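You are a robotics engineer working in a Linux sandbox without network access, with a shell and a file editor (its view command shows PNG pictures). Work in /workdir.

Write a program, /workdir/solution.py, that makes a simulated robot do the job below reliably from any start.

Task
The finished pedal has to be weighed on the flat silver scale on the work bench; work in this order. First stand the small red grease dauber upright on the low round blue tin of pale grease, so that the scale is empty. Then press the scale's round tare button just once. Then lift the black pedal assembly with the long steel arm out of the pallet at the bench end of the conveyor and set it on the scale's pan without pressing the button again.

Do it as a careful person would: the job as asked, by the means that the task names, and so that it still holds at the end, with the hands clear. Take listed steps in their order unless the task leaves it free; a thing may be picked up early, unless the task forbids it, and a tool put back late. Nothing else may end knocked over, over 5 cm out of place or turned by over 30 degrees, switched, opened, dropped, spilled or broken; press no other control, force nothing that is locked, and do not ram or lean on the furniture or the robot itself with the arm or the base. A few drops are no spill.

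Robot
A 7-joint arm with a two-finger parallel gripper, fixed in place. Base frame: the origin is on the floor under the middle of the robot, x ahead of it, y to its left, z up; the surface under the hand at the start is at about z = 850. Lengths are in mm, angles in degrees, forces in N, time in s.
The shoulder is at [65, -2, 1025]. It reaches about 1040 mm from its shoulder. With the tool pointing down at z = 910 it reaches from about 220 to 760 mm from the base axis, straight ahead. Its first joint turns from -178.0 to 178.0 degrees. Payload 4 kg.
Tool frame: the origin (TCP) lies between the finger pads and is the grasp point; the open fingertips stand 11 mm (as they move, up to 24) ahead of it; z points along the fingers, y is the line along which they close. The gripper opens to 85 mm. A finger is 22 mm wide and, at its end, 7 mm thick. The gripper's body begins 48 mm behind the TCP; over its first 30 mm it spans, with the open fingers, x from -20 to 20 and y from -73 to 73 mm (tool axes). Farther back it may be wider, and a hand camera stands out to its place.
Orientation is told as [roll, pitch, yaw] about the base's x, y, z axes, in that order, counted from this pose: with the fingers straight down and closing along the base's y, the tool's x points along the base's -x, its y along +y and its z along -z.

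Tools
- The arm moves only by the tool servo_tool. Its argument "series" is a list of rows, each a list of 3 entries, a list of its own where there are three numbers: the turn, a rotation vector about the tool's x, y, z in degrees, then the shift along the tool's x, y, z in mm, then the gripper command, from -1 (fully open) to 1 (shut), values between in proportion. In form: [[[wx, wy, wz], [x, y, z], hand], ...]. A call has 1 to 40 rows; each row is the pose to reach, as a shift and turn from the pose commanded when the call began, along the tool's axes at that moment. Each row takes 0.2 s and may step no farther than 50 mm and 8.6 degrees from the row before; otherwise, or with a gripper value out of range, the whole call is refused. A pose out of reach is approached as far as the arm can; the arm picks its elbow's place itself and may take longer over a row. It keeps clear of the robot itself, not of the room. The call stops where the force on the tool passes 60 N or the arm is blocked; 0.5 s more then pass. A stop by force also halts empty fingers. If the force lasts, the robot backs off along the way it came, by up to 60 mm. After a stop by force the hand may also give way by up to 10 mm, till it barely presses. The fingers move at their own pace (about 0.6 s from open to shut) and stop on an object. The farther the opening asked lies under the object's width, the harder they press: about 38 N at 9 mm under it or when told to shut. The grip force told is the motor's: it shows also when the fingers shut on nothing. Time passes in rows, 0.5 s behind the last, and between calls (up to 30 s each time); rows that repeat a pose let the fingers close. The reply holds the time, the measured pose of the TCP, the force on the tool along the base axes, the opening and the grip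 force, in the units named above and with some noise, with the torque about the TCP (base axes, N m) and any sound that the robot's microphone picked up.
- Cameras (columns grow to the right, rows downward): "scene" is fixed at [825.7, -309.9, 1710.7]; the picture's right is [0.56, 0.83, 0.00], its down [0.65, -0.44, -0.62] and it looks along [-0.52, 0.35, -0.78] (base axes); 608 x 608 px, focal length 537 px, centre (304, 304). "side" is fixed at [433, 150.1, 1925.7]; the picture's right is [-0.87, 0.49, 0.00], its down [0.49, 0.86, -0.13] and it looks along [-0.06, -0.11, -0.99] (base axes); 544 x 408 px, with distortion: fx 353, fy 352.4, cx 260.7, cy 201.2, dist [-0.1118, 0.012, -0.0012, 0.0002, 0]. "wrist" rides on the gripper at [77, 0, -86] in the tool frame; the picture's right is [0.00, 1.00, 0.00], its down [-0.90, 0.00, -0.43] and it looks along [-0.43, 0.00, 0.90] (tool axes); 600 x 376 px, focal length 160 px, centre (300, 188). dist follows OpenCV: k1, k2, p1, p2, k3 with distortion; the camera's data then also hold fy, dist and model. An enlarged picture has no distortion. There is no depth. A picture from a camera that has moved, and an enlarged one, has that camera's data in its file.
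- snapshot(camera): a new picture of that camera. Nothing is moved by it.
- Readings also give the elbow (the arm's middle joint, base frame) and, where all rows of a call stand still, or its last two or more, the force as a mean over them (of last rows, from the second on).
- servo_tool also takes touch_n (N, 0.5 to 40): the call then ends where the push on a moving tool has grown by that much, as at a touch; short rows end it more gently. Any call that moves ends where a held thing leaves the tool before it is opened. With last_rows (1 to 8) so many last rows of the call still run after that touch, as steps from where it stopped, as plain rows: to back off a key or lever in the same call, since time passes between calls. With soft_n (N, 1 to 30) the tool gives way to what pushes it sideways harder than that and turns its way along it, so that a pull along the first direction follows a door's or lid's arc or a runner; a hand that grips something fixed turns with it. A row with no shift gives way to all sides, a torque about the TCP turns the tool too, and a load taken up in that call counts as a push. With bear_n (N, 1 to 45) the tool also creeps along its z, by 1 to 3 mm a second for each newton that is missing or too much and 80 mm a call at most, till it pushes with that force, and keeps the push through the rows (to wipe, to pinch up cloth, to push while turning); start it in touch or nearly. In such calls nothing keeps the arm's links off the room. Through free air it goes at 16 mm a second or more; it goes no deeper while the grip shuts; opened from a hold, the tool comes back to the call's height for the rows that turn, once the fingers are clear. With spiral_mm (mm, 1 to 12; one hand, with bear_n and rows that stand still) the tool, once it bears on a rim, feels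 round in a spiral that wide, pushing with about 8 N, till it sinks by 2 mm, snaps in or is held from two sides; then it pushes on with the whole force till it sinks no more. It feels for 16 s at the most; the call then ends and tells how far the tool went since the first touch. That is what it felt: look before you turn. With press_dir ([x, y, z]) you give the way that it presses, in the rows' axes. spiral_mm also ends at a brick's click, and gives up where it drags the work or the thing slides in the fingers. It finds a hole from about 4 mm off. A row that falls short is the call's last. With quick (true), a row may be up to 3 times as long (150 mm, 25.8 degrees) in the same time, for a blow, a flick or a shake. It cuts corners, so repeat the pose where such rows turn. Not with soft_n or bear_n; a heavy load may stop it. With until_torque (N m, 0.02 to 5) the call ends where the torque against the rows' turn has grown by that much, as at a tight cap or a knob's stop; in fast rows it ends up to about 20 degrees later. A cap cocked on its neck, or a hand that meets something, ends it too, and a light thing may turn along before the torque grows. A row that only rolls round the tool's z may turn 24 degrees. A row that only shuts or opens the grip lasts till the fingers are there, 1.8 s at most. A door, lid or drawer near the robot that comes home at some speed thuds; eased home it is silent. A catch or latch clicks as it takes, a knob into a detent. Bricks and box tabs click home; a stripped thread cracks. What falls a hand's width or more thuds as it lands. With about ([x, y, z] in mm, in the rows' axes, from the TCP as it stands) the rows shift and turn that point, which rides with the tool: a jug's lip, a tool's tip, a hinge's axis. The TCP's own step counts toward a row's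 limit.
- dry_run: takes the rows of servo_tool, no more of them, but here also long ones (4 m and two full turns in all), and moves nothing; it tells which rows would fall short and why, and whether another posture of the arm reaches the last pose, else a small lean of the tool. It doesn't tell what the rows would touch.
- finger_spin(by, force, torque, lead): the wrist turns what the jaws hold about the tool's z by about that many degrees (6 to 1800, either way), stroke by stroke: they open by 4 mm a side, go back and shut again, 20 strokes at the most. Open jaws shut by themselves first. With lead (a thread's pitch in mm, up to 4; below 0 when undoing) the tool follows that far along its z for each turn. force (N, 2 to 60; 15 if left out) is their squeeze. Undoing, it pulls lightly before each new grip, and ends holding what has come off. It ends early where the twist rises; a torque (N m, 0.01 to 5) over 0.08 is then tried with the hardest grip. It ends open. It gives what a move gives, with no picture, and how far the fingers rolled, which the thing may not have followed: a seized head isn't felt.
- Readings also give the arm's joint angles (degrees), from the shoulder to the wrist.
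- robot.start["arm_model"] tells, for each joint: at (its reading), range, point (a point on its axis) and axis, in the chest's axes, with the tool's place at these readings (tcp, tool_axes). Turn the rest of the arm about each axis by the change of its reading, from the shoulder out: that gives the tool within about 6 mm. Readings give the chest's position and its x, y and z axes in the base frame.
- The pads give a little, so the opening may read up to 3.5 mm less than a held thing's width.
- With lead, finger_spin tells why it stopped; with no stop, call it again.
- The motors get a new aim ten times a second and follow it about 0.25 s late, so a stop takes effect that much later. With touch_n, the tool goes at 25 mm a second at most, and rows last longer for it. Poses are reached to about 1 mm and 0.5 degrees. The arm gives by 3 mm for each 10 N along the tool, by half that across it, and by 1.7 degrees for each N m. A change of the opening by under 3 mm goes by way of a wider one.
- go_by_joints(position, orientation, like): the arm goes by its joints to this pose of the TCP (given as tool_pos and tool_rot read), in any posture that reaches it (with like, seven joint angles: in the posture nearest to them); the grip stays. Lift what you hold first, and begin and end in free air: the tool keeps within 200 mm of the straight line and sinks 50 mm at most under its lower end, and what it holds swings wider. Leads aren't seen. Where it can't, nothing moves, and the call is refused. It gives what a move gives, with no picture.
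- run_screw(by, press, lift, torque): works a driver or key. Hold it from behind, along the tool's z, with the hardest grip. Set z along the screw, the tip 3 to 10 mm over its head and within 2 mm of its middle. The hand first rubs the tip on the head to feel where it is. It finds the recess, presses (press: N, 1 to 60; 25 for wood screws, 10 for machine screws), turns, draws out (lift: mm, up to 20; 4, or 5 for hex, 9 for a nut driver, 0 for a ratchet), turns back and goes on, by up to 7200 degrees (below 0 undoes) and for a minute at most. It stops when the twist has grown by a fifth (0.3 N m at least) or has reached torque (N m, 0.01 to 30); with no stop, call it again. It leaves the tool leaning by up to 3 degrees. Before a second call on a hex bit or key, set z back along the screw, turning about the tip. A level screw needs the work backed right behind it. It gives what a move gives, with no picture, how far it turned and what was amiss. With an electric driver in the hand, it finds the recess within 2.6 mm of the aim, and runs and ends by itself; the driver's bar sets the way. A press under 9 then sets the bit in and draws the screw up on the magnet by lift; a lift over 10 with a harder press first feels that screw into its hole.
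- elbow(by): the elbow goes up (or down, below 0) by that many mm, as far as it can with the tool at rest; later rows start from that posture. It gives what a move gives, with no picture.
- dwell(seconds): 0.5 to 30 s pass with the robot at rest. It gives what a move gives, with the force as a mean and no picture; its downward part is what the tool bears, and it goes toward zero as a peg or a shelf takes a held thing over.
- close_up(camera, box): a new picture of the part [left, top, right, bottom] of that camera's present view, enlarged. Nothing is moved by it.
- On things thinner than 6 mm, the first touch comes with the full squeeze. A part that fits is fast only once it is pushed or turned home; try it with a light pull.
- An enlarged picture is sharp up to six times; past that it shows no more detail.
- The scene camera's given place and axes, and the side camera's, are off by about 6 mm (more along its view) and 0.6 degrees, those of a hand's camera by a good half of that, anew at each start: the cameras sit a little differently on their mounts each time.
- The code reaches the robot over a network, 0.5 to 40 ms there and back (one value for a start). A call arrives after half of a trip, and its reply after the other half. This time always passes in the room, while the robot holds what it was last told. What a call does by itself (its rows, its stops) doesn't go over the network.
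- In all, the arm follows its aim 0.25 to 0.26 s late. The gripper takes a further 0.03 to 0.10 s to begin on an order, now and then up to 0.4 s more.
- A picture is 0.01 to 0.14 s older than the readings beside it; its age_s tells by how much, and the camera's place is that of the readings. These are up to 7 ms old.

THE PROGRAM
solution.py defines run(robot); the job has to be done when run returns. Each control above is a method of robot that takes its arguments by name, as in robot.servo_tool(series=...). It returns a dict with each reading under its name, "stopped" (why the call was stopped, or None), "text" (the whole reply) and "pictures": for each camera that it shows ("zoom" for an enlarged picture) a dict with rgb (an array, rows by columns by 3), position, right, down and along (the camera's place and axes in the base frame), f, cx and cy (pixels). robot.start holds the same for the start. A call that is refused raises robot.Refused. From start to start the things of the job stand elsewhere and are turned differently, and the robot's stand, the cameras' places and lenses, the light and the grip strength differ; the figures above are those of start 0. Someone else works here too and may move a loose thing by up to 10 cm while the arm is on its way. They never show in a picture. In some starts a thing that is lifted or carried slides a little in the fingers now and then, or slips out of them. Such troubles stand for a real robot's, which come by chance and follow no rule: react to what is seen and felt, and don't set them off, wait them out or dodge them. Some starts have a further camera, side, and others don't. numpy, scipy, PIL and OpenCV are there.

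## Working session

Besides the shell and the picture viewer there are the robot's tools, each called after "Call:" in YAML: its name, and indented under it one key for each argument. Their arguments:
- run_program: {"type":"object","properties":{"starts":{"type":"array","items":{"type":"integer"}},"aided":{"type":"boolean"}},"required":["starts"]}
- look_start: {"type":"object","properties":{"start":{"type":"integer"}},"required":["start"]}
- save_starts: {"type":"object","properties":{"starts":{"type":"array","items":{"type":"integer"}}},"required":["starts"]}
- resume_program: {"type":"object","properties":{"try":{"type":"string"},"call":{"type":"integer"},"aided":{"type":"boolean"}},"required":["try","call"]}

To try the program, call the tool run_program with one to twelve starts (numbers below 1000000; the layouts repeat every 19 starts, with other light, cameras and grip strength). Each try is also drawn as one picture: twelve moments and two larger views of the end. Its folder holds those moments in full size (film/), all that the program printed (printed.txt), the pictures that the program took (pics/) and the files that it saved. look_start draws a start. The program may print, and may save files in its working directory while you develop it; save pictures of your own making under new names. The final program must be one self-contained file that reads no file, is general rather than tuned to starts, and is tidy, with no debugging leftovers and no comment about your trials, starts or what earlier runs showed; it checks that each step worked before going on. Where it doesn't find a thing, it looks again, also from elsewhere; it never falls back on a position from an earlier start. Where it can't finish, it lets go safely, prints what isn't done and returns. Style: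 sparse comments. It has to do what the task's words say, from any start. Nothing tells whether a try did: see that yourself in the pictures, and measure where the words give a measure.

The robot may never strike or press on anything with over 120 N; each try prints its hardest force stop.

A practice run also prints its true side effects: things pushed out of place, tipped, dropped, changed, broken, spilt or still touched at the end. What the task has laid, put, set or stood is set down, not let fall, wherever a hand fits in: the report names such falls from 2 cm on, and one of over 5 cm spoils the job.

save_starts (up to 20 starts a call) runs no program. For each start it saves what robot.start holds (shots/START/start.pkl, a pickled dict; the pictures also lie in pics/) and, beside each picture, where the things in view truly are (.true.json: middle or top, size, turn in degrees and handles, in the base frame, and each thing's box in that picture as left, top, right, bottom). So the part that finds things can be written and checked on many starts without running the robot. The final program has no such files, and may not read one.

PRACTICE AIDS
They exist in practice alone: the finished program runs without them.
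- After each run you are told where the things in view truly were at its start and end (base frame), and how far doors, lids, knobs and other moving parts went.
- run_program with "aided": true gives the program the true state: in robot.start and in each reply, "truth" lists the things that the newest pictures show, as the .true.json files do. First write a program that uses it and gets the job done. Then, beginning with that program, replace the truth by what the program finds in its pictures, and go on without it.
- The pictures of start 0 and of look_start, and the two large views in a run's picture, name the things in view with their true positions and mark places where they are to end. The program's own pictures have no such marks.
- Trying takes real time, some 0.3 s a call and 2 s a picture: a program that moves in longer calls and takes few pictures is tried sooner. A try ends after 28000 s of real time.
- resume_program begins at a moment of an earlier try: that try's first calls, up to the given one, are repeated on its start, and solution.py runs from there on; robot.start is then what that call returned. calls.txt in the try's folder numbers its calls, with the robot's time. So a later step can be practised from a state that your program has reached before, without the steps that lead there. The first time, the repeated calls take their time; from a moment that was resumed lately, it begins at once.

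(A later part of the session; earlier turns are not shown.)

```bash
cd /workdir && sed -n 450,900p final.py
```

```text
    """The dark disc with a light letter in its middle."""
    darkness, at = best(dark_discs(view, near, 20))
    if darkness < 0.2:
        return None
    light = view.sample(np.log(view.val + 0.02), at + np.array([circle(radius) for radius in (1, 2, 3, 6.5, 7.5)]))
    return at if light[:3].mean() - light[3:].mean() > 0.33 else None


def display_beside(view, button):
    """How clearly a greenish display lies beside the button, and at which yaw."""
    patch = grid((0, 0), 0, 36, 2).reshape(-1, 3)
    edge = np.maximum(np.abs(patch[:, 0]) - 30, np.abs(patch[:, 1]) - 12)
    patch, inner = patch[edge < 6.5] + [55, 0, PAN_Z - BUTTON_Z], edge[edge < 6.5] < 0.5
    fan = button + np.array([patch @ turned(yaw).T for yaw in range(360)])
    green = view.sample((view.rgb @ np.float32([-0.5, 1, -0.5])) / (view.val + 0.05), fan)
    shown = view.sample(view.free * ramp(view.sat, 0.45, 0.35), fan)
    display, border = [(green * shown)[:, part].sum(1) / (shown[:, part].sum(1) + 1) for part in (inner, ~inner)]
    contrast = (display - border) * ramp(shown.mean(1), 0.3, 0.6)
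    return contrast.max(), contrast.argmax()


def see_scale(arm, near):
    view = arm.look()
    spots = [(darkness * display_beside(view, at)[0], at) for darkness, at in dark_discs(view, near, 340)
             if darkness > 0.05 and on_bench(at)]
    for _, spot in sorted(spots, key=lambda entry: -entry[0])[:3]:
        close = arm.zoom(view, spot, 95)
        button = button_near(close, spot)
        if button is not None:
            contrast, yaw = display_beside(close, button)
            if contrast > 0.018:
                return Pose(button, turned(yaw))
    return None


def find_scale(arm, near):
    hover = np.array([*near[:2], 1010])
    arm.approach(hover, outward(hover, tilt_for(hover)))
    return search(arm, "scale", see_scale, near, BENCH_VIEWS)


def pan_middle(scale):
    return scale.at + scale.axes @ PAN_MIDDLE


def button_in_place(arm, scale):
    button = button_near(arm.zoom(arm.look(), scale.at, 60), scale.at)
    return button is not None and gap(button, scale.at) < 8


def follow_scale(arm, scale):
    """The scale as it stands now, with the pedal hiding much of it."""
    return scale if button_in_place(arm, scale) else see_scale(arm, scale.at) or scale


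# Finding the pedal

def dark_oblongs(view, near, half):
    """Rough (x, y, yaw) of dark patches shaped like the pedal's base."""
    points = grid(near, NEST_Z + 15, half + 130, 5)
    dark, valid = view.sample(view.dark(), points), view.sample(view.free, points)
    yaws, scores = range(0, 180, 15), []
    for yaw in yaws:
        local = np.abs(grid((0, 0), 0, 180, 5) @ turned(yaw))
        edge = np.maximum(local[..., 0] - 68, local[..., 1] - 100)
        inside, seen = local_mean(dark, valid, np.float32(edge < 0))
        sides = [local_mean(dark, valid, np.float32((edge > 10) & (edge < 40) & (side > 0)))[0]
                 for side in np.multiply.outer([1, -1], (grid((0, 0), 0, 180, 5) @ turned(yaw))[..., 0])]
        scores.append((inside - np.maximum(*sides)) * ramp(seen, 0.3, 0.6))
    scores = np.array(scores)
    off_robot = np.linalg.norm((points - SHOULDER)[..., :2], axis=-1) > STAND_RADIUS
    for row, column in peaks(scores.max(0) * off_robot, 0.25, 15, 3):
        yield np.array([*points[row, column, :2], yaws[scores[:, row, column].argmax()]])


def see_pedal(arm, near):
    """The upright pedal by its black outline; the foot pad tells its front from its back."""
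    view = arm.look()
    dark, valid = view.dark(), view.free * (1 - view.colour(228, 15, 0.5))

    def attempt(z, start):
        pose = lambda q: Pose(np.array([*q[:2], z]), turned(q[2]))
        overlap, q = fit(dark, valid, lambda q: view.draw(placed(shape, pose(q))), start, [8, 8, 5])
        pad = cv2.mean(dark * valid, view.draw(placed(PEDAL_PAD, pose(q))))[0]
        shown = cv2.mean(view.free, view.draw(placed(PEDAL_BODY, pose(q))))[0]
        return overlap * (pad > 0.3 and shown > 0.45) - 0.04 * (z < max(supports)), pose(q)

    for guess in dark_oblongs(view, near, 250):
        shape, supports = PEDAL_BODY, [NEST_Z, PAN_Z]
        if on_bench(np.append(guess[:2], 0)):
            shape, supports = PEDAL_BODY + PEDAL_PAD, [PAN_Z, BENCH_Z]
        overlap, pose = best(attempt(z, guess + [0, 0, turn]) for z in supports for turn in (0, 180))
        if overlap > 0.68 and gap(pose.at, SHOULDER) > STAND_RADIUS:
            return pose
    return None


def sunk_by(arm, pedal, gripped):
    """How far the pedal has slid down in the fingers since the view taken when it was gripped."""
    strip = pedal.at + grid((5, 70), 70, 63, 0.5)[90:-90] @ pedal.axes.T
    before, dark = gripped.sample(gripped.dark(), strip[6:-6, 6:-6]), arm.look().dark()
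    return np.argmax([cv2.matchTemplate(gripped.sample(dark, strip - drop * UP), before, cv2.TM_CCOEFF_NORMED).max()
                      for drop in range(22)])


# Step 1: the dauber

def standing_grip(dauber, tin):
    tilt = tilt_for(dauber.at + 135 * UP, tin + 120 * UP)
    return Pose(dauber.at + 55 * UP, outward(dauber.at, tilt))


def lying_grip(dauber):
    """Across the handle's middle, as steeply as the reach allows, with the camera on the far side."""
    middle = dauber.at + 42 * dauber.axes[:, 2]
    tilt = tilt_for(middle + 30 * UP)
    z = outward(middle, tilt)[:, 2]
    y = np.cross(z, dauber.axes[:, 2] * np.sign(dauber.axes[:, 2] @ (middle - SHOULDER)))
    y /= np.linalg.norm(y)
    return Pose(middle - (11 + tilt / 5) * z, np.column_stack([np.cross(y, z), y, z]))


def righting_grip(dauber):
    along = dauber.axes[:, 2]
    return Pose(dauber.at + 55 * along + 14 * UP, tool(heading(-along), RIGHTING_LEAN))


def take_dauber(arm, dauber, tin, grip_for):
    """Bring the open fingers round the dauber, looking on the way, and shut them. None if it has moved."""
    grip = grip_for(dauber)
    hover = within_reach(grip.at - 110 * grip.axes[:, 2], grip.axes)
    if upright(dauber):
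        arm.approach(hover, grip.axes, opening=56)
    else:
        arm.travel(hover, grip.axes)
    for back in (50, 0):
        seen = see_dauber(arm, dauber.at, tin)
        if seen is None or upright(seen) != upright(dauber):
            return None
        if gap(seen.at, dauber.at) > 20 or angle_between(grip_for(seen).axes, grip.axes) > 25:
            return None
        dauber, grip = seen, grip_for(seen)
        target = grip.at - back * grip.axes[:, 2]
        if upright(dauber):
            arm.go(target, grip.axes, step=15, opening=56)
        else:
            arm.go(target, grip.axes, step=5, opening=36, touch_n=10)
    if upright(dauber) and not still_there(arm, dauber):
        return None
    arm.shift(opening=0, hold=3)
    return dauber if arm.holding() else None


def carry_to_tin(arm, dauber, tin):
    """Bring the held dauber upright over the tin, unless it is lost on the way."""
    foot, grip_axes = arm.axes.T @ (dauber.at - arm.at), standing_grip(dauber, tin).axes

    def above(tin):
        if upright(dauber):
            sweep = heading(tin - SHOULDER) - heading(dauber.at - SHOULDER)
            options = [turned(sweep - turn) @ grip_axes for turn in (0, 30, 60, 90)]
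        else:  # A hand that lies this flat has room only along the bench.
            options = [tool(-turn, RIGHTING_LEAN - LYING_PITCH) for turn in range(0, 100, 5)]
        axes = next((a for a in options if reachable(tin + 24 * UP - a @ foot, a)), options[0])
        return tin + 24 * UP - axes @ foot, axes

    arm.shift(UP * max(above(tin)[0][2] - arm.at[2], 20), step=10)
    for _ in range(4):
        if not arm.holding() or not arm.go(*above(tin), step=20, hold=2) or not upright(dauber):
            return
        seen = see_tin(arm, tin)
        if seen is None:
            seen = search(arm, "tin", see_tin, tin, BENCH_VIEWS)
            arm.travel(*above(seen))
        tin, moved = seen, gap(seen, tin)
        if moved < 6:
            return


def lay_on_pan(arm, dauber, pan):
    """Bring the held, lying dauber over the flat pan, its top turned toward the robot as far as the arm allows."""
    along = dauber.axes[:, 2]
    underside = arm.axes.T @ (dauber.at + 42 * along - 14 * UP - arm.at)
    spot = pan + 24 * UP + 20 * turned(heading(SHOULDER - pan))[:, 0]
    ideal = heading(SHOULDER - pan) - 30 - heading(along)
    options = [turned(ideal + off) @ arm.axes for off in sorted(range(-180, 180, 20), key=abs)]
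    axes = next((a for a in options if reachable(spot - a @ underside, a)), options[0])
    arm.shift(30 * UP, step=10)
    if arm.holding():
        arm.travel(spot - axes @ underside, axes)


def stand_dauber(arm):
    """Returns where the dauber stood at first, which is on the scale. One that has fallen is righted on the pan."""
    tin = search(arm, "tin", see_tin, BENCH_MIDDLE, BENCH_VIEWS)
    see = lambda arm, near: see_dauber(arm, near, tin)
    dauber = search(arm, "dauber", see, BENCH_MIDDLE, BENCH_VIEWS)
    origin, pan = dauber.at, None
    for _ in range(10):
        grip_for = lambda dauber: standing_grip(dauber, tin)
        if not upright(dauber):
            pan = pan_middle(find_scale(arm, origin)) if pan is None else pan
            ready = gap(dauber.at, pan) < 55 and reachable(*righting_grip(dauber), wrist_bend=70)
            grip_for = righting_grip if ready else lying_grip
        taken = take_dauber(arm, dauber, tin, grip_for)
        if taken is None:
            arm.let_go(DAUBER_RELEASE)
        elif grip_for is lying_grip:
            lay_on_pan(arm, taken, pan)
            arm.let_go(DAUBER_RELEASE)
        else:
            carry_to_tin(arm, taken, tin)
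            arm.let_go(DAUBER_RELEASE)
            tin = search(arm, "tin", see_tin, tin, BENCH_VIEWS)
        dauber = search(arm, "dauber", see, arm.at, BENCH_VIEWS)
        if upright(dauber) and gap(dauber.at, tin) < 22:
            return origin
    raise Unfinished("the dauber couldn't be stood on the tin")


# Step 2: the tare button

def press_tare(arm, near):
    """Returns the scale's pose. The button is pressed anew only if it didn't click."""
    scale = find_scale(arm, near)
    for _ in range(5):
        tilt = tilt_for(scale.at + 60 * UP)
        axes = outward(scale.at, tilt)
        lowest_tip = axes @ [min(0.8 * tilt, 8), 0, 23]
        arm.go(within_reach(scale.at + 90 * UP - lowest_tip, axes), axes, opening=85)
        seen = see_scale(arm, scale.at)
        if seen is None and not button_in_place(arm, scale):
            seen = search(arm, "scale", see_scale, BENCH_MIDDLE, BENCH_VIEWS)
        expected, scale = scale, seen or scale
        if gap(scale.at, expected.at) > 10 or gap(arm.at, scale.at) > 70:
            continue
        arm.go(scale.at + 35 * UP - lowest_tip, axes, step=20, opening=0, hold=2)
        arm.go(scale.at + 12 * UP - lowest_tip, axes, step=10)
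        arm.shift(-22 * UP, step=1.5, touch_n=10)
        heard = arm.text
        arm.shift(70 * UP, step=20)
        if "click" in heard + arm.text:
            return scale
    raise Unfinished("the tare button didn't click")


# Step 3: the pedal

def pedal_tool(axes):
    return axes @ tool(-90, PEDAL_TILT)


def grasp_pedal(arm, pedal):
    """Pinch the steel arm's edge to centre the hand on it, then slide down to grip above the centre of weight.
    Returns the force on the unloaded hand, or None."""
    axes, grip = pedal_tool(pedal.axes), pedal.at + pedal.axes @ PEDAL_GRIP
    entry = grip + pedal.axes @ [0, 20, 20]
    arm.go(entry + 40 * UP, axes, step=25, opening=36, hold=2)
    unloaded = arm.force
    if not arm.go(entry, axes, step=5, touch_n=8):  # It may be perched on the nest's pins.
        arm.shift(8 * UP)
        grip[2] += arm.at[2] - entry[2]
    arm.shift(opening=0, hold=7, soft_n=1)
    if not 9 < arm.width < 17:
        return None
    side, axes = pedal.axes[:, 0], arm.axes
    grip += side * (side @ (arm.at - grip))
    arm.shift(opening=16, hold=2)
    arm.go(grip + 20 * UP, axes, step=5, touch_n=10)
    arm.go(grip, axes, step=3, touch_n=10)
    arm.shift(opening=0, hold=7, soft_n=1)
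    return unloaded if 9 < arm.width < 17 and gap(arm.at, grip) < 8 and arm.at[2] < grip[2] + 15 else None


def tip_loose(arm, pedal):
    """Tip a pedal that is wedged on its front pin over to the other side until the pin lets go."""
    side, turn, push = pedal.axes @ [3.5, -0.7, 0], pedal.axes @ [0, 1.5, 0], 0
    for steps in range(1, 7):
        arm.shift(side + UP, turn, step=2, hold=2)
        before, push = push, -arm.force @ pedal.axes[:, 0]
        if not before - 8 < push < 34:
            break
    arm.shift(-steps * side, -steps * turn, step=4, hold=2)


def draw_off_pins(arm, pedal, unloaded):
    """Take the weight and rise in small steps, yielding sideways so that the nest's pins don't bind."""
    low, binds = arm.at[2], 0
    arm.shift(pedal.axes @ [0.5, 0, 7], pedal.axes @ [0, 0.9, 0], step=2, hold=3)
    for _ in range(20):
        if not arm.holding() or arm.at[2] - low > 17:
            return arm.holding()
        force, torque = pedal.axes.T @ (arm.force - unloaded), pedal.axes.T @ arm.torque
        give = pedal.axes @ (force * [0.4, 0.3, 0])
        if force[2] > -16:
            arm.shift(give + 4 * UP, step=2.5, hold=2)
            continue
        twist, binds = [0, np.clip(3 * (torque[1] + 0.17), -0.7, 0.7), 1.7 * torque[2]], binds + 1
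        arm.shift(give - 2 * UP, pedal.axes @ twist, hold=3)
        if binds == 3:
            tip_loose(arm, pedal)
    return False


def lift_pedal(arm, pedal, unloaded, legs):
    """True if the pedal is up in a sound grip. One that has slid far is brought back down for a new grip."""
    gripped, way = arm.look(), []
    lifted = draw_off_pins(arm, pedal, unloaded)
    while lifted and (sunk := sunk_by(arm, pedal, gripped)) < 8:
        if len(way) == len(legs):
            return True
        way.append(Pose(arm.at, arm.axes))
        lifted = arm.glide(*legs[len(way) - 1])
    for at, axes in reversed(way):
        if arm.holding():
            arm.glide(at + sunk * UP, axes)
    return False


def pan_margins(pedal, scale):
    """How far the pedal's middle and weight lie inside the pan, and its base clear of the button."""
    inside = min(np.min(PAN_HALF - np.abs(scale.axes.T @ (point - scale.at) - PAN_MIDDLE)[:2])
                 for point in (pedal.at, pedal.at + pedal.axes @ PEDAL_WEIGHT_AT))
    return inside, np.max(np.abs(pedal.axes.T @ (scale.at - pedal.at))[:2] - PEDAL_HALF_BASE) - 9


def place_on_pan(pedal, scale):
    """The most central place that spares the button and where the shoulder can still bear the load."""
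    quarters = round(heading(scale.axes.T @ pedal.axes[:, 0]) / 90)
    axes = scale.axes @ turned(90 * quarters)
    pan = pan_middle(scale)
    load = axes @ PEDAL_GRIP - WRIST_TO_TCP / 2 * pedal_tool(axes)[:, 2]

    def cost(at):
        inside, clear = pan_margins(Pose(at, axes), scale)
        strain = gap(at + load, SHOULDER) - LOADED_RADIUS
        return gap(at, pan) + 10 * sum(max(fault, 0) for fault in (20 - inside, 16 - clear, strain))

    return Pose(min(grid(pan, PAN_Z, 51, 3).reshape(-1, 3), key=cost), axes)


def carry_to_pan(arm, pedal, scale, unloaded):
    """Lift the gripped pedal over the pallet's posts and bring it low over the pan, unless the grip fails."""
    held = Pose(pedal.axes.T @ (arm.at - pedal.at), pedal.axes.T @ arm.axes)

    def above(place, clearance):
        return Pose(place.at + place.axes @ held.at + clearance * UP, place.axes @ held.axes)

    place = place_on_pan(pedal, scale)
    hover = above(place, 105)
    up, across = [above(pedal, 70)], [hover]
    if gap(pedal.at, place.at) > 200:
        high = within_reach(*above(pedal, NEST_Z + 150 - pedal.at[2]), way=pedal.axes[:, 0])
        past = np.array([*(hover.at + 150 * (high - hover.at) / gap(high, hover.at))[:2], high[2]])
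        up.append(Pose(high, arm.axes))
        across.insert(0, Pose(within_reach(past, hover.axes), hover.axes))
    if not (lift_pedal(arm, pedal, unloaded, up) and all(arm.glide(*leg) for leg in across)):
        return
    seen = follow_scale(arm, scale)
    if seen is not scale:
        place = place_on_pan(pedal, seen)
        arm.glide(*above(place, 105))
    if arm.holding():
        arm.glide(*above(place, 36))


def weigh_pedal(arm, scale):
    arm.travel(np.array(PEDAL_VIEWS[0][0], float), tool(*PEDAL_VIEWS[0][1:]))
    pedal = search(arm, "pedal", see_pedal, PALLET_MIDDLE, PEDAL_VIEWS[1:])
    for _ in range(10):
        axes = pedal_tool(pedal.axes)
        arm.go(within_reach(pedal.at + pedal.axes @ [-7, 45, 220], axes), axes)
        seen = see_pedal(arm, pedal.at)
        if seen is not None and gap(seen.at, pedal.at) < 40:
            pedal = seen
            unloaded = grasp_pedal(arm, pedal)
            if unloaded is not None:
                carry_to_pan(arm, pedal, scale, unloaded)
            arm.let_go(PEDAL_RELEASE)
        arm.rise(1110)
        pedal = search(arm, "pedal", see_pedal, arm.at, sorted(PEDAL_VIEWS, key=lambda view: gap(view[0], arm.at)))
        if on_bench(pedal.at):
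            scale = follow_scale(arm, scale)
            inside, clear = pan_margins(pedal, scale)
            if inside > 5 and clear > 0:
                return
    raise Unfinished("the pedal couldn't be set on the pan")


def run(robot):
    arm = Arm(robot)
    to_do = ["stand the dauber on the tin", "press the tare button", "set the pedal on the pan"]
    try:
        calibrate(arm)
        near_scale = stand_dauber(arm)
        to_do.pop(0)
        scale = press_tare(arm, near_scale)
        to_do.pop(0)
        weigh_pedal(arm, scale)
    except (Unfinished, robot.Refused) as trouble:
        print(f"Not done: {', '.join(to_do)} ({trouble}).")
        arm.let_go(PEDAL_RELEASE if len(to_do) == 1 else DAUBER_RELEASE)
```

```bash
cd /workdir && sed -i 's/    return search(arm, "scale", see_scale, near, BENCH_VIEWS)/    return search(arm, "scale", see_scale, BENCH_MIDDLE, BENCH_VIEWS)/' final.py && diff final.py final_v5.py; cp final.py final_v6.py; cp final.py solution.py; python -c "import ast;ast.parse(open('solution.py').read())"; python -m pyflakes solution.py 2>/dev/null
```

```text
488c488
<     return search(arm, "scale", see_scale, BENCH_MIDDLE, BENCH_VIEWS)
---
>     return search(arm, "scale", see_scale, near, BENCH_VIEWS)
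```

Call:
run_program:
  starts: [122,123,124,125,126,127,128,129,130,131]

```text
start 122: the program ran to its end; ended at 100 s after 85 calls; force stops 0; side effects: none; picture: runs/062_start122/film.png
truly, at the start (base frame, mm): grease dauber middle [408.0, 311.0, 903.0], turned 150.0 degrees; grease tin middle [231.0, 446.0, 862.0], turned -19.0 degrees; parts scale tare button middle [395.0, 456.0, 869.0], slid to -0.0 (shut 0.0, open 2.0); pedal assembly middle [575.0, -148.0, 955.0], turned 180.0 degrees; parts scale pan top [450.0, 352.0, 868.0], turned 180.0 degrees; pedal arm middle [522.0, -16.0, 992.0], turned to -0.0 degrees (shut 0.0, open 13.0); black block middle [507.0, 47.0, 918.0], turned 180.0 degrees; parts scale middle [450.0, 370.0, 859.0], turned 180.0 degrees
truly, at the end (base frame, mm): grease dauber middle [232.0, 445.0, 909.0], turned 178.0 degrees; grease tin middle [231.0, 446.0, 862.0], turned -19.0 degrees; parts scale tare button middle [395.0, 456.0, 869.0], slid to -0.0 (shut 0.0, open 2.0); pedal assembly middle [452.0, 332.0, 926.0], turned -179.0 degrees; parts scale pan top [450.0, 352.0, 868.0], turned 180.0 degrees; pedal arm middle [397.0, 463.0, 963.0], turned to -0.0 degrees (shut 0.0, open 13.0); parts scale middle [450.0, 370.0, 859.0], turned 180.0 degrees; black block middle [507.0, 47.0, 918.0], turned 180.0 degrees; cap screw middle [115.0, 491.0, 859.0], turned -12.0 degrees; parts bin middle [80.0, 490.0, 885.0], turned -180.0 degrees
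truly, parts that move: parts scale tare button slides from 0 (shut) to 2 (open) mm: -0 at the start, -0 to 1.5 on the way, -0 at the end; pedal arm turns from 0 (shut) to 13 (open) degrees: -0 at the start, -0 to -0 on the way, -0 at the end

start 123: the program ran to its end; ended at 95 s after 74 calls; force stops 0; side effects: none; picture: runs/062_start123/film.png
truly, at the start (base frame, mm): grease dauber middle [443.0, 435.0, 903.0], turned 17.0 degrees; grease tin middle [235.0, 675.0, 862.0], turned -144.0 degrees; parts scale tare button middle [395.0, 577.0, 869.0], slid to -0.0 (shut 0.0, open 2.0); pedal assembly middle [575.0, -148.0, 955.0], turned 180.0 degrees; parts scale pan top [450.0, 473.0, 868.0], turned 180.0 degrees; cap screw middle [115.0, 491.0, 859.0], turned -12.0 degrees; parts bin middle [80.0, 490.0, 885.0], turned 180.0 degrees; parts scale middle [450.0, 491.0, 859.0], turned 180.0 degrees; cap screw middle [69.0, 471.0, 859.0], turned 98.0 degrees; cap screw middle [93.0, 529.0, 859.0], turned -70.0 degrees; cap screw middle [82.0, 514.0, 859.0], turned 112.0 degrees; cap screw middle [98.0, 553.0, 859.0], turned -82.0 degrees; cap screw middle [46.0, 533.0, 859.0], turned 4.0 degrees; line direction switch middle [-75.0, 500.0, 947.0], turned to -40.0 degrees (shut -40.0, open 40.0); pivot bush middle [116.0, 678.0, 864.0], turned 139.0 degrees; parts bin middle [80.0, 690.0, 885.0], turned 180.0 degrees
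truly, at the end (base frame, mm): grease dauber middle [236.0, 677.0, 909.0], turned 44.0 degrees; grease tin middle [235.0, 675.0, 862.0], turned -144.0 degrees; parts scale tare button middle [395.0, 577.0, 869.0], slid to -0.0 (shut 0.0, open 2.0); pedal assembly middle [454.0, 452.0, 926.0], turned -179.0 degrees; parts scale pan top [450.0, 473.0, 868.0], turned 180.0 degrees; pedal arm middle [400.0, 584.0, 963.0], turned to -0.0 degrees (shut 0.0, open 13.0); parts scale middle [450.0, 491.0, 859.0], turned 180.0 degrees; cap screw middle [98.0, 553.0, 859.0], turned -82.0 degrees; cap screw middle [93.0, 529.0, 859.0], turned -70.0 degrees; parts bin middle [80.0, 490.0, 885.0], turned 180.0 degrees; cap screw middle [82.0, 514.0, 859.0], turned 112.0 degrees
truly, parts that move: parts scale tare button slides from 0 (shut) to 2 (open) mm: -0 at the start, -0 to 1.4 on the way, -0 at the end; line direction switch turns from -40 (shut) to 40 (open) degrees: -40 at the start, -40 to -40 on the way, -40 at the end; far belt button slides from 0 (shut) to 4 (open) mm: -0 at the start, -0 to -0 on the way, -0 at the end; pedal arm turns from 0 (shut) to 13 (open) degrees: -0 at the start, -0 to -0 on the way, -0 at the end

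start 124: the program ran to its end; ended at 104 s after 88 calls; force stops 0; side effects: none; picture: runs/062_start124/film.png
truly, at the start (base frame, mm): grease dauber middle [573.0, 475.0, 903.0], turned -116.0 degrees; grease tin middle [223.0, 485.0, 862.0], turned 101.0 degrees; parts scale tare button middle [563.0, 516.0, 869.0], slid to -0.0 (shut 0.0, open 2.0); pedal assembly middle [575.0, -148.0, 955.0], turned 180.0 degrees; parts scale pan top [618.0, 412.0, 868.0], turned 180.0 degrees; parts bin middle [80.0, 490.0, 885.0], turned 180.0 degrees; cap screw middle [69.0, 471.0, 859.0], turned 98.0 degrees; line direction switch middle [-75.0, 500.0, 947.0], turned to -40.0 degrees (shut -40.0, open 40.0); cap screw middle [115.0, 491.0, 859.0], turned -12.0 degrees; cap screw middle [82.0, 514.0, 859.0], turned 112.0 degrees; cap screw middle [93.0, 529.0, 859.0], turned -70.0 degrees; cap screw middle [46.0, 533.0, 859.0], turned 4.0 degrees; cap screw middle [98.0, 553.0, 859.0], turned -82.0 degrees; far belt button middle [-75.0, 585.0, 943.0], slid to -0.0 (shut 0.0, open 4.0); line start button middle [-75.0, 675.0, 943.0], slid to -0.0 (shut 0.0, open 4.0); pivot bush middle [116.0, 678.0, 864.0], turned 139.0 degrees
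truly, at the end (base frame, mm): grease dauber middle [221.0, 485.0, 909.0], turned -83.0 degrees; grease tin middle [223.0, 485.0, 862.0], turned 101.0 degrees; parts scale tare button middle [563.0, 516.0, 869.0], slid to -0.0 (shut 0.0, open 2.0); pedal assembly middle [597.0, 385.0, 926.0], turned -180.0 degrees; parts scale pan top [618.0, 412.0, 868.0], turned 180.0 degrees; pedal arm middle [543.0, 517.0, 963.0], turned to -0.0 degrees (shut 0.0, open 13.0); parts scale middle [618.0, 430.0, 859.0], turned 180.0 degrees; black block middle [507.0, 47.0, 918.0], turned 180.0 degrees
truly, parts that move: parts scale tare button slides from 0 (shut) to 2 (open) mm: -0 at the start, -0 to 1.4 on the way, -0 at the end; line direction switch turns from -40 (shut) to 40 (open) degrees: -40 at the start, -40 to -40 on the way, -40 at the end; far belt button slides from 0 (shut) to 4 (open) mm: -0 at the start, -0 to -0 on the way, -0 at the end; line start button slides from 0 (shut) to 4 (open) mm: -0 at the start, -0 to -0 on the way, -0 at the end; pedal arm turns from 0 (shut) to 13 (open) degrees: -0 at the start, -0 to -0 on the way, -0 at the end

start 125: the program ran to its end; ended at 114 s after 85 calls; force stops 0; side effects: none; picture: runs/062_start125/film.png
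truly, at the start (base frame, mm): grease dauber middle [540.0, 428.0, 903.0], turned -152.0 degrees; grease tin middle [290.0, 371.0, 862.0], turned -169.0 degrees; parts scale tare button middle [499.0, 566.0, 869.0], slid to -0.0 (shut 0.0, open 2.0); pedal assembly middle [575.0, -98.0, 955.0], turned 180.0 degrees; parts scale pan top [554.0, 462.0, 868.0], turned 180.0 degrees; pedal arm middle [522.0, 34.0, 992.0], turned to -0.0 degrees (shut 0.0, open 13.0); black block middle [507.0, 97.0, 918.0], turned 180.0 degrees; fixture pallet middle [585.0, 0.0, 921.0], turned 180.0 degrees
truly, at the end (base frame, mm): grease dauber middle [289.0, 367.0, 909.0], turned -137.0 degrees; grease tin middle [290.0, 371.0, 862.0], turned -169.0 degrees; parts scale tare button middle [499.0, 566.0, 869.0], slid to -0.0 (shut 0.0, open 2.0); pedal assembly middle [556.0, 441.0, 926.0], turned -179.0 degrees; parts scale pan top [554.0, 462.0, 868.0], turned 180.0 degrees; pedal arm middle [501.0, 572.0, 963.0], turned to -0.0 degrees (shut 0.0, open 13.0); parts scale middle [554.0, 480.0, 859.0], turned 180.0 degrees; black block middle [507.0, 97.0, 918.0], turned 180.0 degrees
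truly, parts that move: parts scale tare button slides from 0 (shut) to 2 (open) mm: -0 at the start, -0 to 1.5 on the way, -0 at the end; pedal arm turns from 0 (shut) to 13 (open) degrees: -0 at the start, -0 to -0 on the way, -0 at the end; line direction switch turns from -40 (shut) to 40 (open) degrees: -40 at the start, -40 to -40 on the way, -40 at the end

start 126: the program ran to its end; ended at 243 s after 162 calls; force stops 0; side effects: none; picture: runs/062_start126/film.png
truly, at the start (base frame, mm): grease dauber middle [627.0, 471.0, 903.0], turned 44.0 degrees; grease tin middle [187.0, 327.0, 862.0], turned -16.0 degrees; parts scale tare button middle [552.0, 516.0, 869.0], slid to -0.0 (shut 0.0, open 2.0); pedal assembly middle [625.0, -148.0, 955.0], turned 180.0 degrees; parts scale pan top [607.0, 412.0, 868.0], turned 180.0 degrees; pedal arm middle [572.0, -16.0, 992.0], turned to -0.0 degrees (shut 0.0, open 13.0); black block middle [557.0, 47.0, 918.0], turned 180.0 degrees
truly, at the end (base frame, mm): grease dauber middle [187.0, 326.0, 909.0], turned 41.0 degrees; grease tin middle [187.0, 327.0, 862.0], turned -16.0 degrees; parts scale tare button middle [552.0, 516.0, 869.0], slid to -0.0 (shut 0.0, open 2.0); pedal assembly middle [592.0, 392.0, 926.0], turned 180.0 degrees; parts scale pan top [607.0, 412.0, 868.0], turned 180.0 degrees; pedal arm middle [540.0, 524.0, 963.0], turned to -0.0 degrees (shut 0.0, open 13.0); parts scale middle [607.0, 430.0, 859.0], turned 180.0 degrees; black block middle [557.0, 47.0, 918.0], turned 180.0 degrees
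truly, parts that move: parts scale tare button slides from 0 (shut) to 2 (open) mm: -0 at the start, -0 to 1.5 on the way, -0 at the end; pedal arm turns from 0 (shut) to 13 (open) degrees: -0 at the start, -0 to -0 on the way, -0 at the end; line direction switch turns from -40 (shut) to 40 (open) degrees: -40 at the start, -40 to -40 on the way, -40 at the end; far belt button slides from 0 (shut) to 4 (open) mm: -0 at the start, -0 to -0 on the way, -0 at the end; ram switch turns from -40 (shut) to 40 (open) degrees: -40 at the start, -40 to -40 on the way, -40 at the end; near belt button slides from 0 (shut) to 4 (open) mm: -0 at the start, -0 to -0 on the way, -0 at the end

start 127: the program ran to its end; ended at 126 s after 96 calls; force stops 0; side effects: none; picture: runs/062_start127/film.png
truly, at the start (base frame, mm): grease dauber middle [398.0, 438.0, 903.0], turned -35.0 degrees; grease tin middle [225.0, 331.0, 862.0], turned -172.0 degrees; parts scale tare button middle [364.0, 516.0, 869.0], slid to -0.0 (shut 0.0, open 2.0); pedal assembly middle [575.0, -148.0, 955.0], turned 180.0 degrees; parts scale pan top [419.0, 412.0, 868.0], turned 180.0 degrees; pedal arm middle [522.0, -16.0, 992.0], turned to -0.0 degrees (shut 0.0, open 13.0); black block middle [507.0, 47.0, 918.0], turned 180.0 degrees; fixture pallet middle [585.0, -50.0, 921.0], turned 180.0 degrees
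truly, at the end (base frame, mm): grease dauber middle [224.0, 328.0, 909.0], turned -23.0 degrees; grease tin middle [225.0, 331.0, 862.0], turned -172.0 degrees; parts scale tare button middle [364.0, 516.0, 869.0], slid to -0.0 (shut 0.0, open 2.0); pedal assembly middle [421.0, 398.0, 926.0], turned -177.0 degrees; parts scale pan top [419.0, 412.0, 868.0], turned 180.0 degrees; pedal arm middle [362.0, 527.0, 963.0], turned to -0.0 degrees (shut 0.0, open 13.0); parts scale middle [419.0, 430.0, 859.0], turned 180.0 degrees; parts bin middle [80.0, 490.0, 885.0], turned 180.0 degrees; cap screw middle [93.0, 529.0, 859.0], turned -70.0 degrees; cap screw middle [98.0, 553.0, 859.0], turned -82.0 degrees; cap screw middle [82.0, 514.0, 859.0], turned 112.0 degrees; cap screw middle [69.0, 471.0, 859.0], turned 98.0 degrees; black block middle [507.0, 47.0, 918.0], turned 180.0 degrees
truly, parts that move: parts scale tare button slides from 0 (shut) to 2 (open) mm: -0 at the start, -0 to 1.6 on the way, -0 at the end; pedal arm turns from 0 (shut) to 13 (open) degrees: -0 at the start, -0 to -0 on the way, -0 at the end; line direction switch turns from -40 (shut) to 40 (open) degrees: -40 at the start, -40 to -40 on the way, -40 at the end; far belt button slides from 0 (shut) to 4 (open) mm: -0 at the start, -0 to -0 on the way, -0 at the end

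start 128: the program ran to its end; ended at 100 s after 79 calls; force stops 0; side effects: none; picture: runs/062_start128/film.png
truly, at the start (base frame, mm): grease dauber middle [354.0, 619.0, 903.0], turned -42.0 degrees; grease tin middle [171.0, 470.0, 862.0], turned 72.0 degrees; parts scale tare button middle [345.0, 717.0, 869.0], slid to -0.0 (shut 0.0, open 2.0); pedal assembly middle [525.0, -98.0, 955.0], turned 180.0 degrees; parts scale pan top [400.0, 613.0, 868.0], turned 180.0 degrees; black block middle [457.0, 97.0, 918.0], turned 180.0 degrees; pedal arm middle [472.0, 34.0, 992.0], turned to -0.0 degrees (shut 0.0, open 13.0); parts bin middle [30.0, 540.0, 885.0], turned 180.0 degrees; cap screw middle [65.0, 541.0, 859.0], turned -12.0 degrees; cap screw middle [19.0, 521.0, 859.0], turned 98.0 degrees; cap screw middle [32.0, 564.0, 859.0], turned 112.0 degrees
truly, at the end (base frame, mm): grease dauber middle [169.0, 470.0, 909.0], turned -29.0 degrees; grease tin middle [171.0, 470.0, 862.0], turned 72.0 degrees; parts scale tare button middle [345.0, 717.0, 869.0], slid to -0.0 (shut 0.0, open 2.0); pedal assembly middle [377.0, 587.0, 926.0], turned -179.0 degrees; parts scale pan top [400.0, 613.0, 868.0], turned 180.0 degrees; pedal arm middle [322.0, 718.0, 963.0], turned to -0.0 degrees (shut 0.0, open 13.0); parts scale middle [400.0, 631.0, 859.0], turned 180.0 degrees; pivot bush middle [66.0, 728.0, 864.0], turned 139.0 degrees; cap screw middle [65.0, 541.0, 859.0], turned -12.0 degrees; cap screw middle [48.0, 603.0, 859.0], turned -82.0 degrees; cap screw middle [43.0, 579.0, 859.0], turned -70.0 degrees; parts bin middle [30.0, 740.0, 885.0], turned 180.0 degrees; parts bin middle [30.0, 540.0, 885.0], turned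 180.0 degrees; cap screw middle [32.0, 564.0, 859.0], turned 112.0 degrees; pivot bush middle [58.0, 798.0, 863.0], turned 180.0 degrees; pivot bush middle [42.0, 772.0, 863.0], turned -140.0 degrees
truly, parts that move: parts scale tare button slides from 0 (shut) to 2 (open) mm: -0 at the start, -0 to 1.5 on the way, -0 at the end; pedal arm turns from 0 (shut) to 13 (open) degrees: -0 at the start, -0 to -0 on the way, -0 at the end; line direction switch turns from -40 (shut) to 40 (open) degrees: -40 at the start, -40 to -40 on the way, -40 at the end

start 129: the program ran to its end; ended at 101 s after 75 calls; force stops 0; side effects: none; picture: runs/062_start129/film.png
truly, at the start (base frame, mm): grease dauber middle [496.0, 574.0, 903.0], turned 34.0 degrees; grease tin middle [292.0, 715.0, 862.0], turned 17.0 degrees; parts scale tare button middle [445.0, 619.0, 869.0], slid to -0.0 (shut 0.0, open 2.0); pedal assembly middle [625.0, -148.0, 955.0], turned 180.0 degrees; parts scale pan top [500.0, 515.0, 868.0], turned 180.0 degrees; pedal arm middle [572.0, -16.0, 992.0], turned to -0.0 degrees (shut 0.0, open 13.0); black block middle [557.0, 47.0, 918.0], turned 180.0 degrees
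truly, at the end (base frame, mm): grease dauber middle [292.0, 719.0, 909.0], turned 54.0 degrees; grease tin middle [292.0, 715.0, 862.0], turned 17.0 degrees; parts scale tare button middle [445.0, 619.0, 869.0], slid to -0.0 (shut 0.0, open 2.0); pedal assembly middle [503.0, 494.0, 926.0], turned -179.0 degrees; parts scale pan top [500.0, 515.0, 868.0], turned 180.0 degrees; pedal arm middle [449.0, 625.0, 963.0], turned to -0.0 degrees (shut 0.0, open 13.0); parts scale middle [500.0, 533.0, 859.0], turned 180.0 degrees; cap screw middle [165.0, 491.0, 859.0], turned -12.0 degrees; cap screw middle [148.0, 553.0, 859.0], turned -82.0 degrees; cap screw middle [143.0, 529.0, 859.0], turned -70.0 degrees; pivot bush middle [166.0, 678.0, 864.0], turned 139.0 degrees; parts bin middle [130.0, 490.0, 885.0], turned 180.0 degrees; cap screw middle [132.0, 514.0, 859.0], turned 112.0 degrees
truly, parts that move: parts scale tare button slides from 0 (shut) to 2 (open) mm: -0 at the start, -0 to 1.5 on the way, -0 at the end; pedal arm turns from 0 (shut) to 13 (open) degrees: -0 at the start, -0 to -0 on the way, -0 at the end; line direction switch turns from -40 (shut) to 40 (open) degrees: -40 at the start, -40 to -40 on the way, -40 at the end

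start 130: the program ran to its end; ended at 103 s after 84 calls; force stops 0; side effects: none; picture: runs/062_start130/film.png
truly, at the start (base frame, mm): grease dauber middle [467.0, 493.0, 903.0], turned -152.0 degrees; grease tin middle [288.0, 451.0, 862.0], turned -148.0 degrees; parts scale tare button middle [395.0, 619.0, 869.0], slid to -0.0 (shut 0.0, open 2.0); pedal assembly middle [575.0, -148.0, 955.0], turned 180.0 degrees; parts scale pan top [450.0, 515.0, 868.0], turned -180.0 degrees; parts bin middle [80.0, 490.0, 885.0], turned -180.0 degrees; cap screw middle [69.0, 471.0, 859.0], turned 98.0 degrees; cap screw middle [115.0, 491.0, 859.0], turned -12.0 degrees; cap screw middle [81.0, 514.0, 859.0], turned 112.0 degrees; line direction switch middle [-75.0, 500.0, 947.0], turned to -40.0 degrees (shut -40.0, open 40.0); cap screw middle [92.0, 529.0, 859.0], turned -70.0 degrees; cap screw middle [97.0, 553.0, 859.0], turned -82.0 degrees; cap screw middle [46.0, 533.0, 859.0], turned 4.0 degrees; ram switch middle [-170.0, 500.0, 947.0], turned to -40.0 degrees (shut -40.0, open 40.0); pivot bush middle [116.0, 678.0, 864.0], turned 139.0 degrees; parts bin middle [80.0, 690.0, 885.0], turned 180.0 degrees
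truly, at the end (base frame, mm): grease dauber middle [289.0, 451.0, 909.0], turned -135.0 degrees; grease tin middle [288.0, 451.0, 862.0], turned -148.0 degrees; parts scale tare button middle [395.0, 619.0, 869.0], slid to -0.0 (shut 0.0, open 2.0); pedal assembly middle [449.0, 494.0, 926.0], turned -179.0 degrees; parts scale pan top [450.0, 515.0, 868.0], turned 180.0 degrees; pedal arm middle [393.0, 625.0, 963.0], turned to -0.0 degrees (shut 0.0, open 13.0); parts scale middle [450.0, 533.0, 859.0], turned 180.0 degrees; cap screw middle [97.0, 553.0, 859.0], turned -82.0 degrees; cap screw middle [92.0, 529.0, 859.0], turned -70.0 degrees; parts bin middle [80.0, 490.0, 885.0], turned -180.0 degrees; cap screw middle [81.0, 514.0, 859.0], turned 112.0 degrees
truly, parts that move: parts scale tare button slides from 0 (shut) to 2 (open) mm: -0 at the start, -0 to 1.4 on the way, -0 at the end; line direction switch turns from -40 (shut) to 40 (open) degrees: -40 at the start, -40 to -40 on the way, -40 at the end; ram switch turns from -40 (shut) to 40 (open) degrees: -40 at the start, -40 to -40 on the way, -40 at the end; pedal arm turns from 0 (shut) to 13 (open) degrees: -0 at the start, -0 to -0 on the way, -0 at the end

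start 131: the program ran to its end; ended at 104 s after 82 calls; force stops 0; side effects: none; picture: runs/062_start131/film.png
truly, at the start (base frame, mm): grease dauber middle [650.0, 289.0, 903.0], turned 27.0 degrees; grease tin middle [232.0, 290.0, 862.0], turned -8.0 degrees; parts scale tare button middle [552.0, 466.0, 869.0], slid to -0.0 (shut 0.0, open 2.0); pedal assembly middle [575.0, -198.0, 955.0], turned 180.0 degrees; parts scale pan top [607.0, 362.0, 868.0], turned 180.0 degrees; pedal arm middle [522.0, -66.0, 992.0], turned to -0.0 degrees (shut 0.0, open 13.0); black block middle [507.0, -3.0, 918.0], turned 180.0 degrees
truly, at the end (base frame, mm): grease dauber middle [230.0, 291.0, 909.0], turned 60.0 degrees; grease tin middle [232.0, 290.0, 862.0], turned -8.0 degrees; parts scale tare button middle [552.0, 466.0, 869.0], slid to -0.0 (shut 0.0, open 2.0); pedal assembly middle [608.0, 341.0, 926.0], turned -179.0 degrees; parts scale pan top [607.0, 362.0, 868.0], turned 180.0 degrees; pedal arm middle [553.0, 472.0, 963.0], turned to -0.0 degrees (shut 0.0, open 13.0); parts scale middle [607.0, 380.0, 859.0], turned 180.0 degrees; black block middle [507.0, -3.0, 918.0], turned -180.0 degrees
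truly, parts that move: parts scale tare button slides from 0 (shut) to 2 (open) mm: -0 at the start, -0 to 1.3 on the way, -0 at the end; pedal arm turns from 0 (shut) to 13 (open) degrees: -0 at the start, -0 to -0 on the way, -0 at the end; line direction switch turns from -40 (shut) to 40 (open) degrees: -40 at the start, -40 to -40 on the way, -40 at the end; far belt button slides from 0 (shut) to 4 (open) mm: -0 at the start, -0 to -0 on the way, -0 at the end
```

```bash
cd /workdir && cat audit.py; python audit.py 062; for d in runs/062_*; do echo "$d: printed=$(wc -c < $d/printed.txt) clicks=$(grep -c click $d/calls.txt)"; done; cut -c1-170 runs/062_start126/calls.txt | head -170
```

```text
import glob,json,cv2,numpy as np,sys
from final import *
CAM=np.array([[0,1,0],[-0.9,0,-0.43],[-0.43,0,0.9]]); CAM=CAM/np.linalg.norm(CAM,axis=1)[:,None]
def load(f):
    j=json.load(open(f[:-3]+'json')); j['rgb']=cv2.imread(f)[...,::-1]
    C=np.array([j['right'],j['down'],j['along']]); R=C.T@CAM
    at=np.array(j['position'])-R@[77,0,-86]
    return j,Pose(at,R)
tiles=[]
for d in sorted(sum([glob.glob(f'runs/{r}_*') for r in sys.argv[1:]],[])):
    fs=sorted(glob.glob(d+'/pics/*_wrist.png'))[1:]
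    P=[load(f) for f in fs]; out=[]; grips=0; g=None; low=0
    for f,(j,h) in zip(fs,P):
        pedal_side=abs(heading(h.axes[:,1]))<10 and abs(h.axes[2,2]+0.906)<0.03
        if not pedal_side:
            low+= h.at[2]<935 and h.at[1]>200
            continue
        v=View(j,h,12,np.zeros(3),np.ones(3))
        if h.at[1]<100 and h.at[2]<1003:
            grips+=1; g=v; ped=Pose(h.at-PEDAL_GRIP,np.eye(3)); out.append('|'); continue
        shut=v.val[215:250,270:285].mean()<0.3 and v.val[215:250,315:330].mean()<0.3 and v.dark()[180:215,200:235].mean()<0.5
        if g is not None and (h.at[1]<100 or h.at[2]<1090):
            class A: look=lambda s:v
            out.append('%d@%d%s'%(sunk_by(A(),ped,g),h.at[2],'b' if h.at[1]>200 else ''))
    calls=[l.split() for l in open(d+'/calls.txt')]
    print(d[5:],'dauber grips',low,'pedal grips',grips,' '.join(out),repr(open(d+'/printed.txt').read().strip()))
062_start122 dauber grips 1 pedal grips 1 | 0@1011 1@1061 1@1138 1@1064b ''
062_start123 dauber grips 1 pedal grips 1 | 0@1008 0@1060 0@1141 0@1064b ''
062_start124 dauber grips 1 pedal grips 1 | 0@1007 0@1064 1@1140 1@1066b 1@1065b ''
062_start125 dauber grips 1 pedal grips 1 | 1@1013 1@1062 1@1140 0@1067b ''
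062_start126 dauber grips 4 pedal grips 1 | 0@1008 0@1059 0@1139 4@1066b 4@1066b ''
062_start127 dauber grips 1 pedal grips 2 | 1@1011 21@1124 21@1115 | 1@1019 1@1071 1@1149 0@1075b 0@1075b ''
062_start128 dauber grips 1 pedal grips 1 | 0@1012 0@1060 0@1138 1@1067b 1@1067b ''
062_start129 dauber grips 1 pedal grips 1 | 2@1006 1@1063 1@1139 1@1065b ''
062_start130 dauber grips 1 pedal grips 1 | 1@1013 1@1059 1@1140 1@1066b ''
062_start131 dauber grips 1 pedal grips 1 | 0@1013 0@1059 0@1141 0@1065b ''
runs/062_start122: printed=0 clicks=0
runs/062_start123: printed=0 clicks=0
runs/062_start124: printed=0 clicks=0
runs/062_start125: printed=0 clicks=0
runs/062_start126: printed=0 clicks=0
runs/062_start127: printed=0 clicks=0
runs/062_start128: printed=0 clicks=0
runs/062_start129: printed=0 clicks=0
runs/062_start130: printed=0 clicks=0
runs/062_start131: printed=0 clicks=0
1 1.4 s servo_tool
2 4.2 s go_by_joints
3 4.2 s snapshot
4 4.2 s close_up
5 4.3 s snapshot
6 4.4 s close_up
7 4.5 s snapshot
8 4.5 s close_up
9 7.0 s servo_tool
10 7.0 s snapshot
11 7.0 s close_up
12 8.7 s servo_tool
13 8.7 s snapshot
14 8.8 s close_up
15 10.4 s servo_tool
16 10.4 s snapshot
17 12.1 s servo_tool
18 13.4 s servo_tool
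19 17.3 s servo_tool
20 18.8 s servo_tool
21 20.5 s servo_tool
22 20.5 s snapshot
23 22.5 s servo_tool
24 25.1 s go_by_joints
25 25.1 s snapshot
26 25.2 s close_up
27 25.3 s snapshot
28 25.3 s close_up
29 28.6 s servo_tool
30 28.7 s snapshot
31 28.8 s close_up
32 30.8 s servo_tool
33 40.8 s go_by_joints
34 42.3 s servo_tool
35 42.3 s snapshot
36 42.3 s close_up
37 47.0 s servo_tool
38 47.0 s snapshot
39 47.1 s close_up
40 50.8 s servo_tool
41 52.5 s servo_tool
42 53.8 s servo_tool
43 56.0 s servo_tool
44 66.1 s go_by_joints
45 68.4 s servo_tool
46 69.9 s servo_tool
47 71.7 s servo_tool
48 71.7 s snapshot
49 73.8 s servo_tool
50 75.6 s go_by_joints
51 75.6 s snapshot
52 75.6 s close_up
53 77.7 s servo_tool
54 87.7 s go_by_joints
55 89.2 s servo_tool
56 89.2 s snapshot
57 89.3 s close_up
58 93.2 s servo_tool
59 93.2 s snapshot
60 93.3 s close_up
61 97.0 s servo_tool
62 98.6 s servo_tool
63 100.1 s servo_tool
64 102.4 s servo_tool
65 104.3 s go_by_joints
66 106.4 s servo_tool
67 109.5 s servo_tool
68 110.6 s servo_tool
69 111.9 s servo_tool
70 113.6 s servo_tool
71 113.6 s snapshot
72 113.7 s close_up
73 117.4 s servo_tool
74 126.2 s go_by_joints
75 127.9 s servo_tool
76 128.0 s snapshot
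77 128.0 s close_up
78 132.4 s servo_tool
79 132.4 s snapshot
80 132.4 s close_up
81 136.6 s servo_tool
82 138.1 s servo_tool
83 140.0 s servo_tool
84 145.0 s servo_tool
85 147.8 s servo_tool
86 148.8 s servo_tool
87 150.1 s servo_tool
88 151.8 s servo_tool
89 151.8 s snapshot
90 152.0 s close_up
91 152.0 s snapshot
92 152.1 s close_up
93 154.9 s servo_tool
94 154.9 s snapshot
95 155.0 s close_up
96 156.8 s servo_tool
97 156.8 s snapshot
98 156.8 s close_up
99 158.4 s servo_tool
100 158.4 s snapshot
101 160.0 s servo_tool
102 161.3 s servo_tool
103 162.6 s servo_tool
104 162.6 s snapshot
105 162.8 s close_up
106 165.7 s servo_tool
107 166.6 s servo_tool
108 168.1 s servo_tool
109 169.8 s servo_tool
110 169.8 s snapshot
111 170.0 s close_up
112 170.0 s snapshot
113 170.1 s close_up
114 173.5 s servo_tool
115 173.5 s snapshot
116 173.9 s close_up
117 175.3 s servo_tool
118 175.3 s snapshot
119 175.6 s close_up
120 177.3 s servo_tool
121 178.6 s servo_tool
122 182.2 s servo_tool
123 183.7 s servo_tool
124 186.1 s servo_tool
125 189.6 s go_by_joints
126 189.6 s snapshot
127 191.5 s servo_tool
128 191.5 s snapshot
129 193.6 s servo_tool
130 196.1 s servo_tool
131 198.6 s servo_tool
132 199.9 s servo_tool
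133 201.6 s servo_tool
134 203.7 s servo_tool
135 206.0 s servo_tool
136 206.2 s snapshot
137 208.1 s servo_tool
138 209.5 s servo_tool
139 211.6 s servo_tool
140 212.9 s servo_tool
141 212.9 s snapshot
142 215.1 s servo_tool
143 215.2 s snapshot
144 218.6 s servo_tool
145 218.6 s snapshot
146 223.8 s servo_tool
147 227.6 s servo_tool
148 227.6 s snapshot
149 227.7 s close_up
150 227.7 s snapshot
151 228.2 s close_up
152 228.2 s close_up
153 228.2 s close_up
154 230.6 s servo_tool
155 234.7 s servo_tool
156 236.1 s servo_tool
157 238.7 s servo_tool
158 240.4 s servo_tool
159 242.1 s servo_tool
160 242.1 s snapshot
161 242.6 s snapshot
162 242.6 s close_up
```

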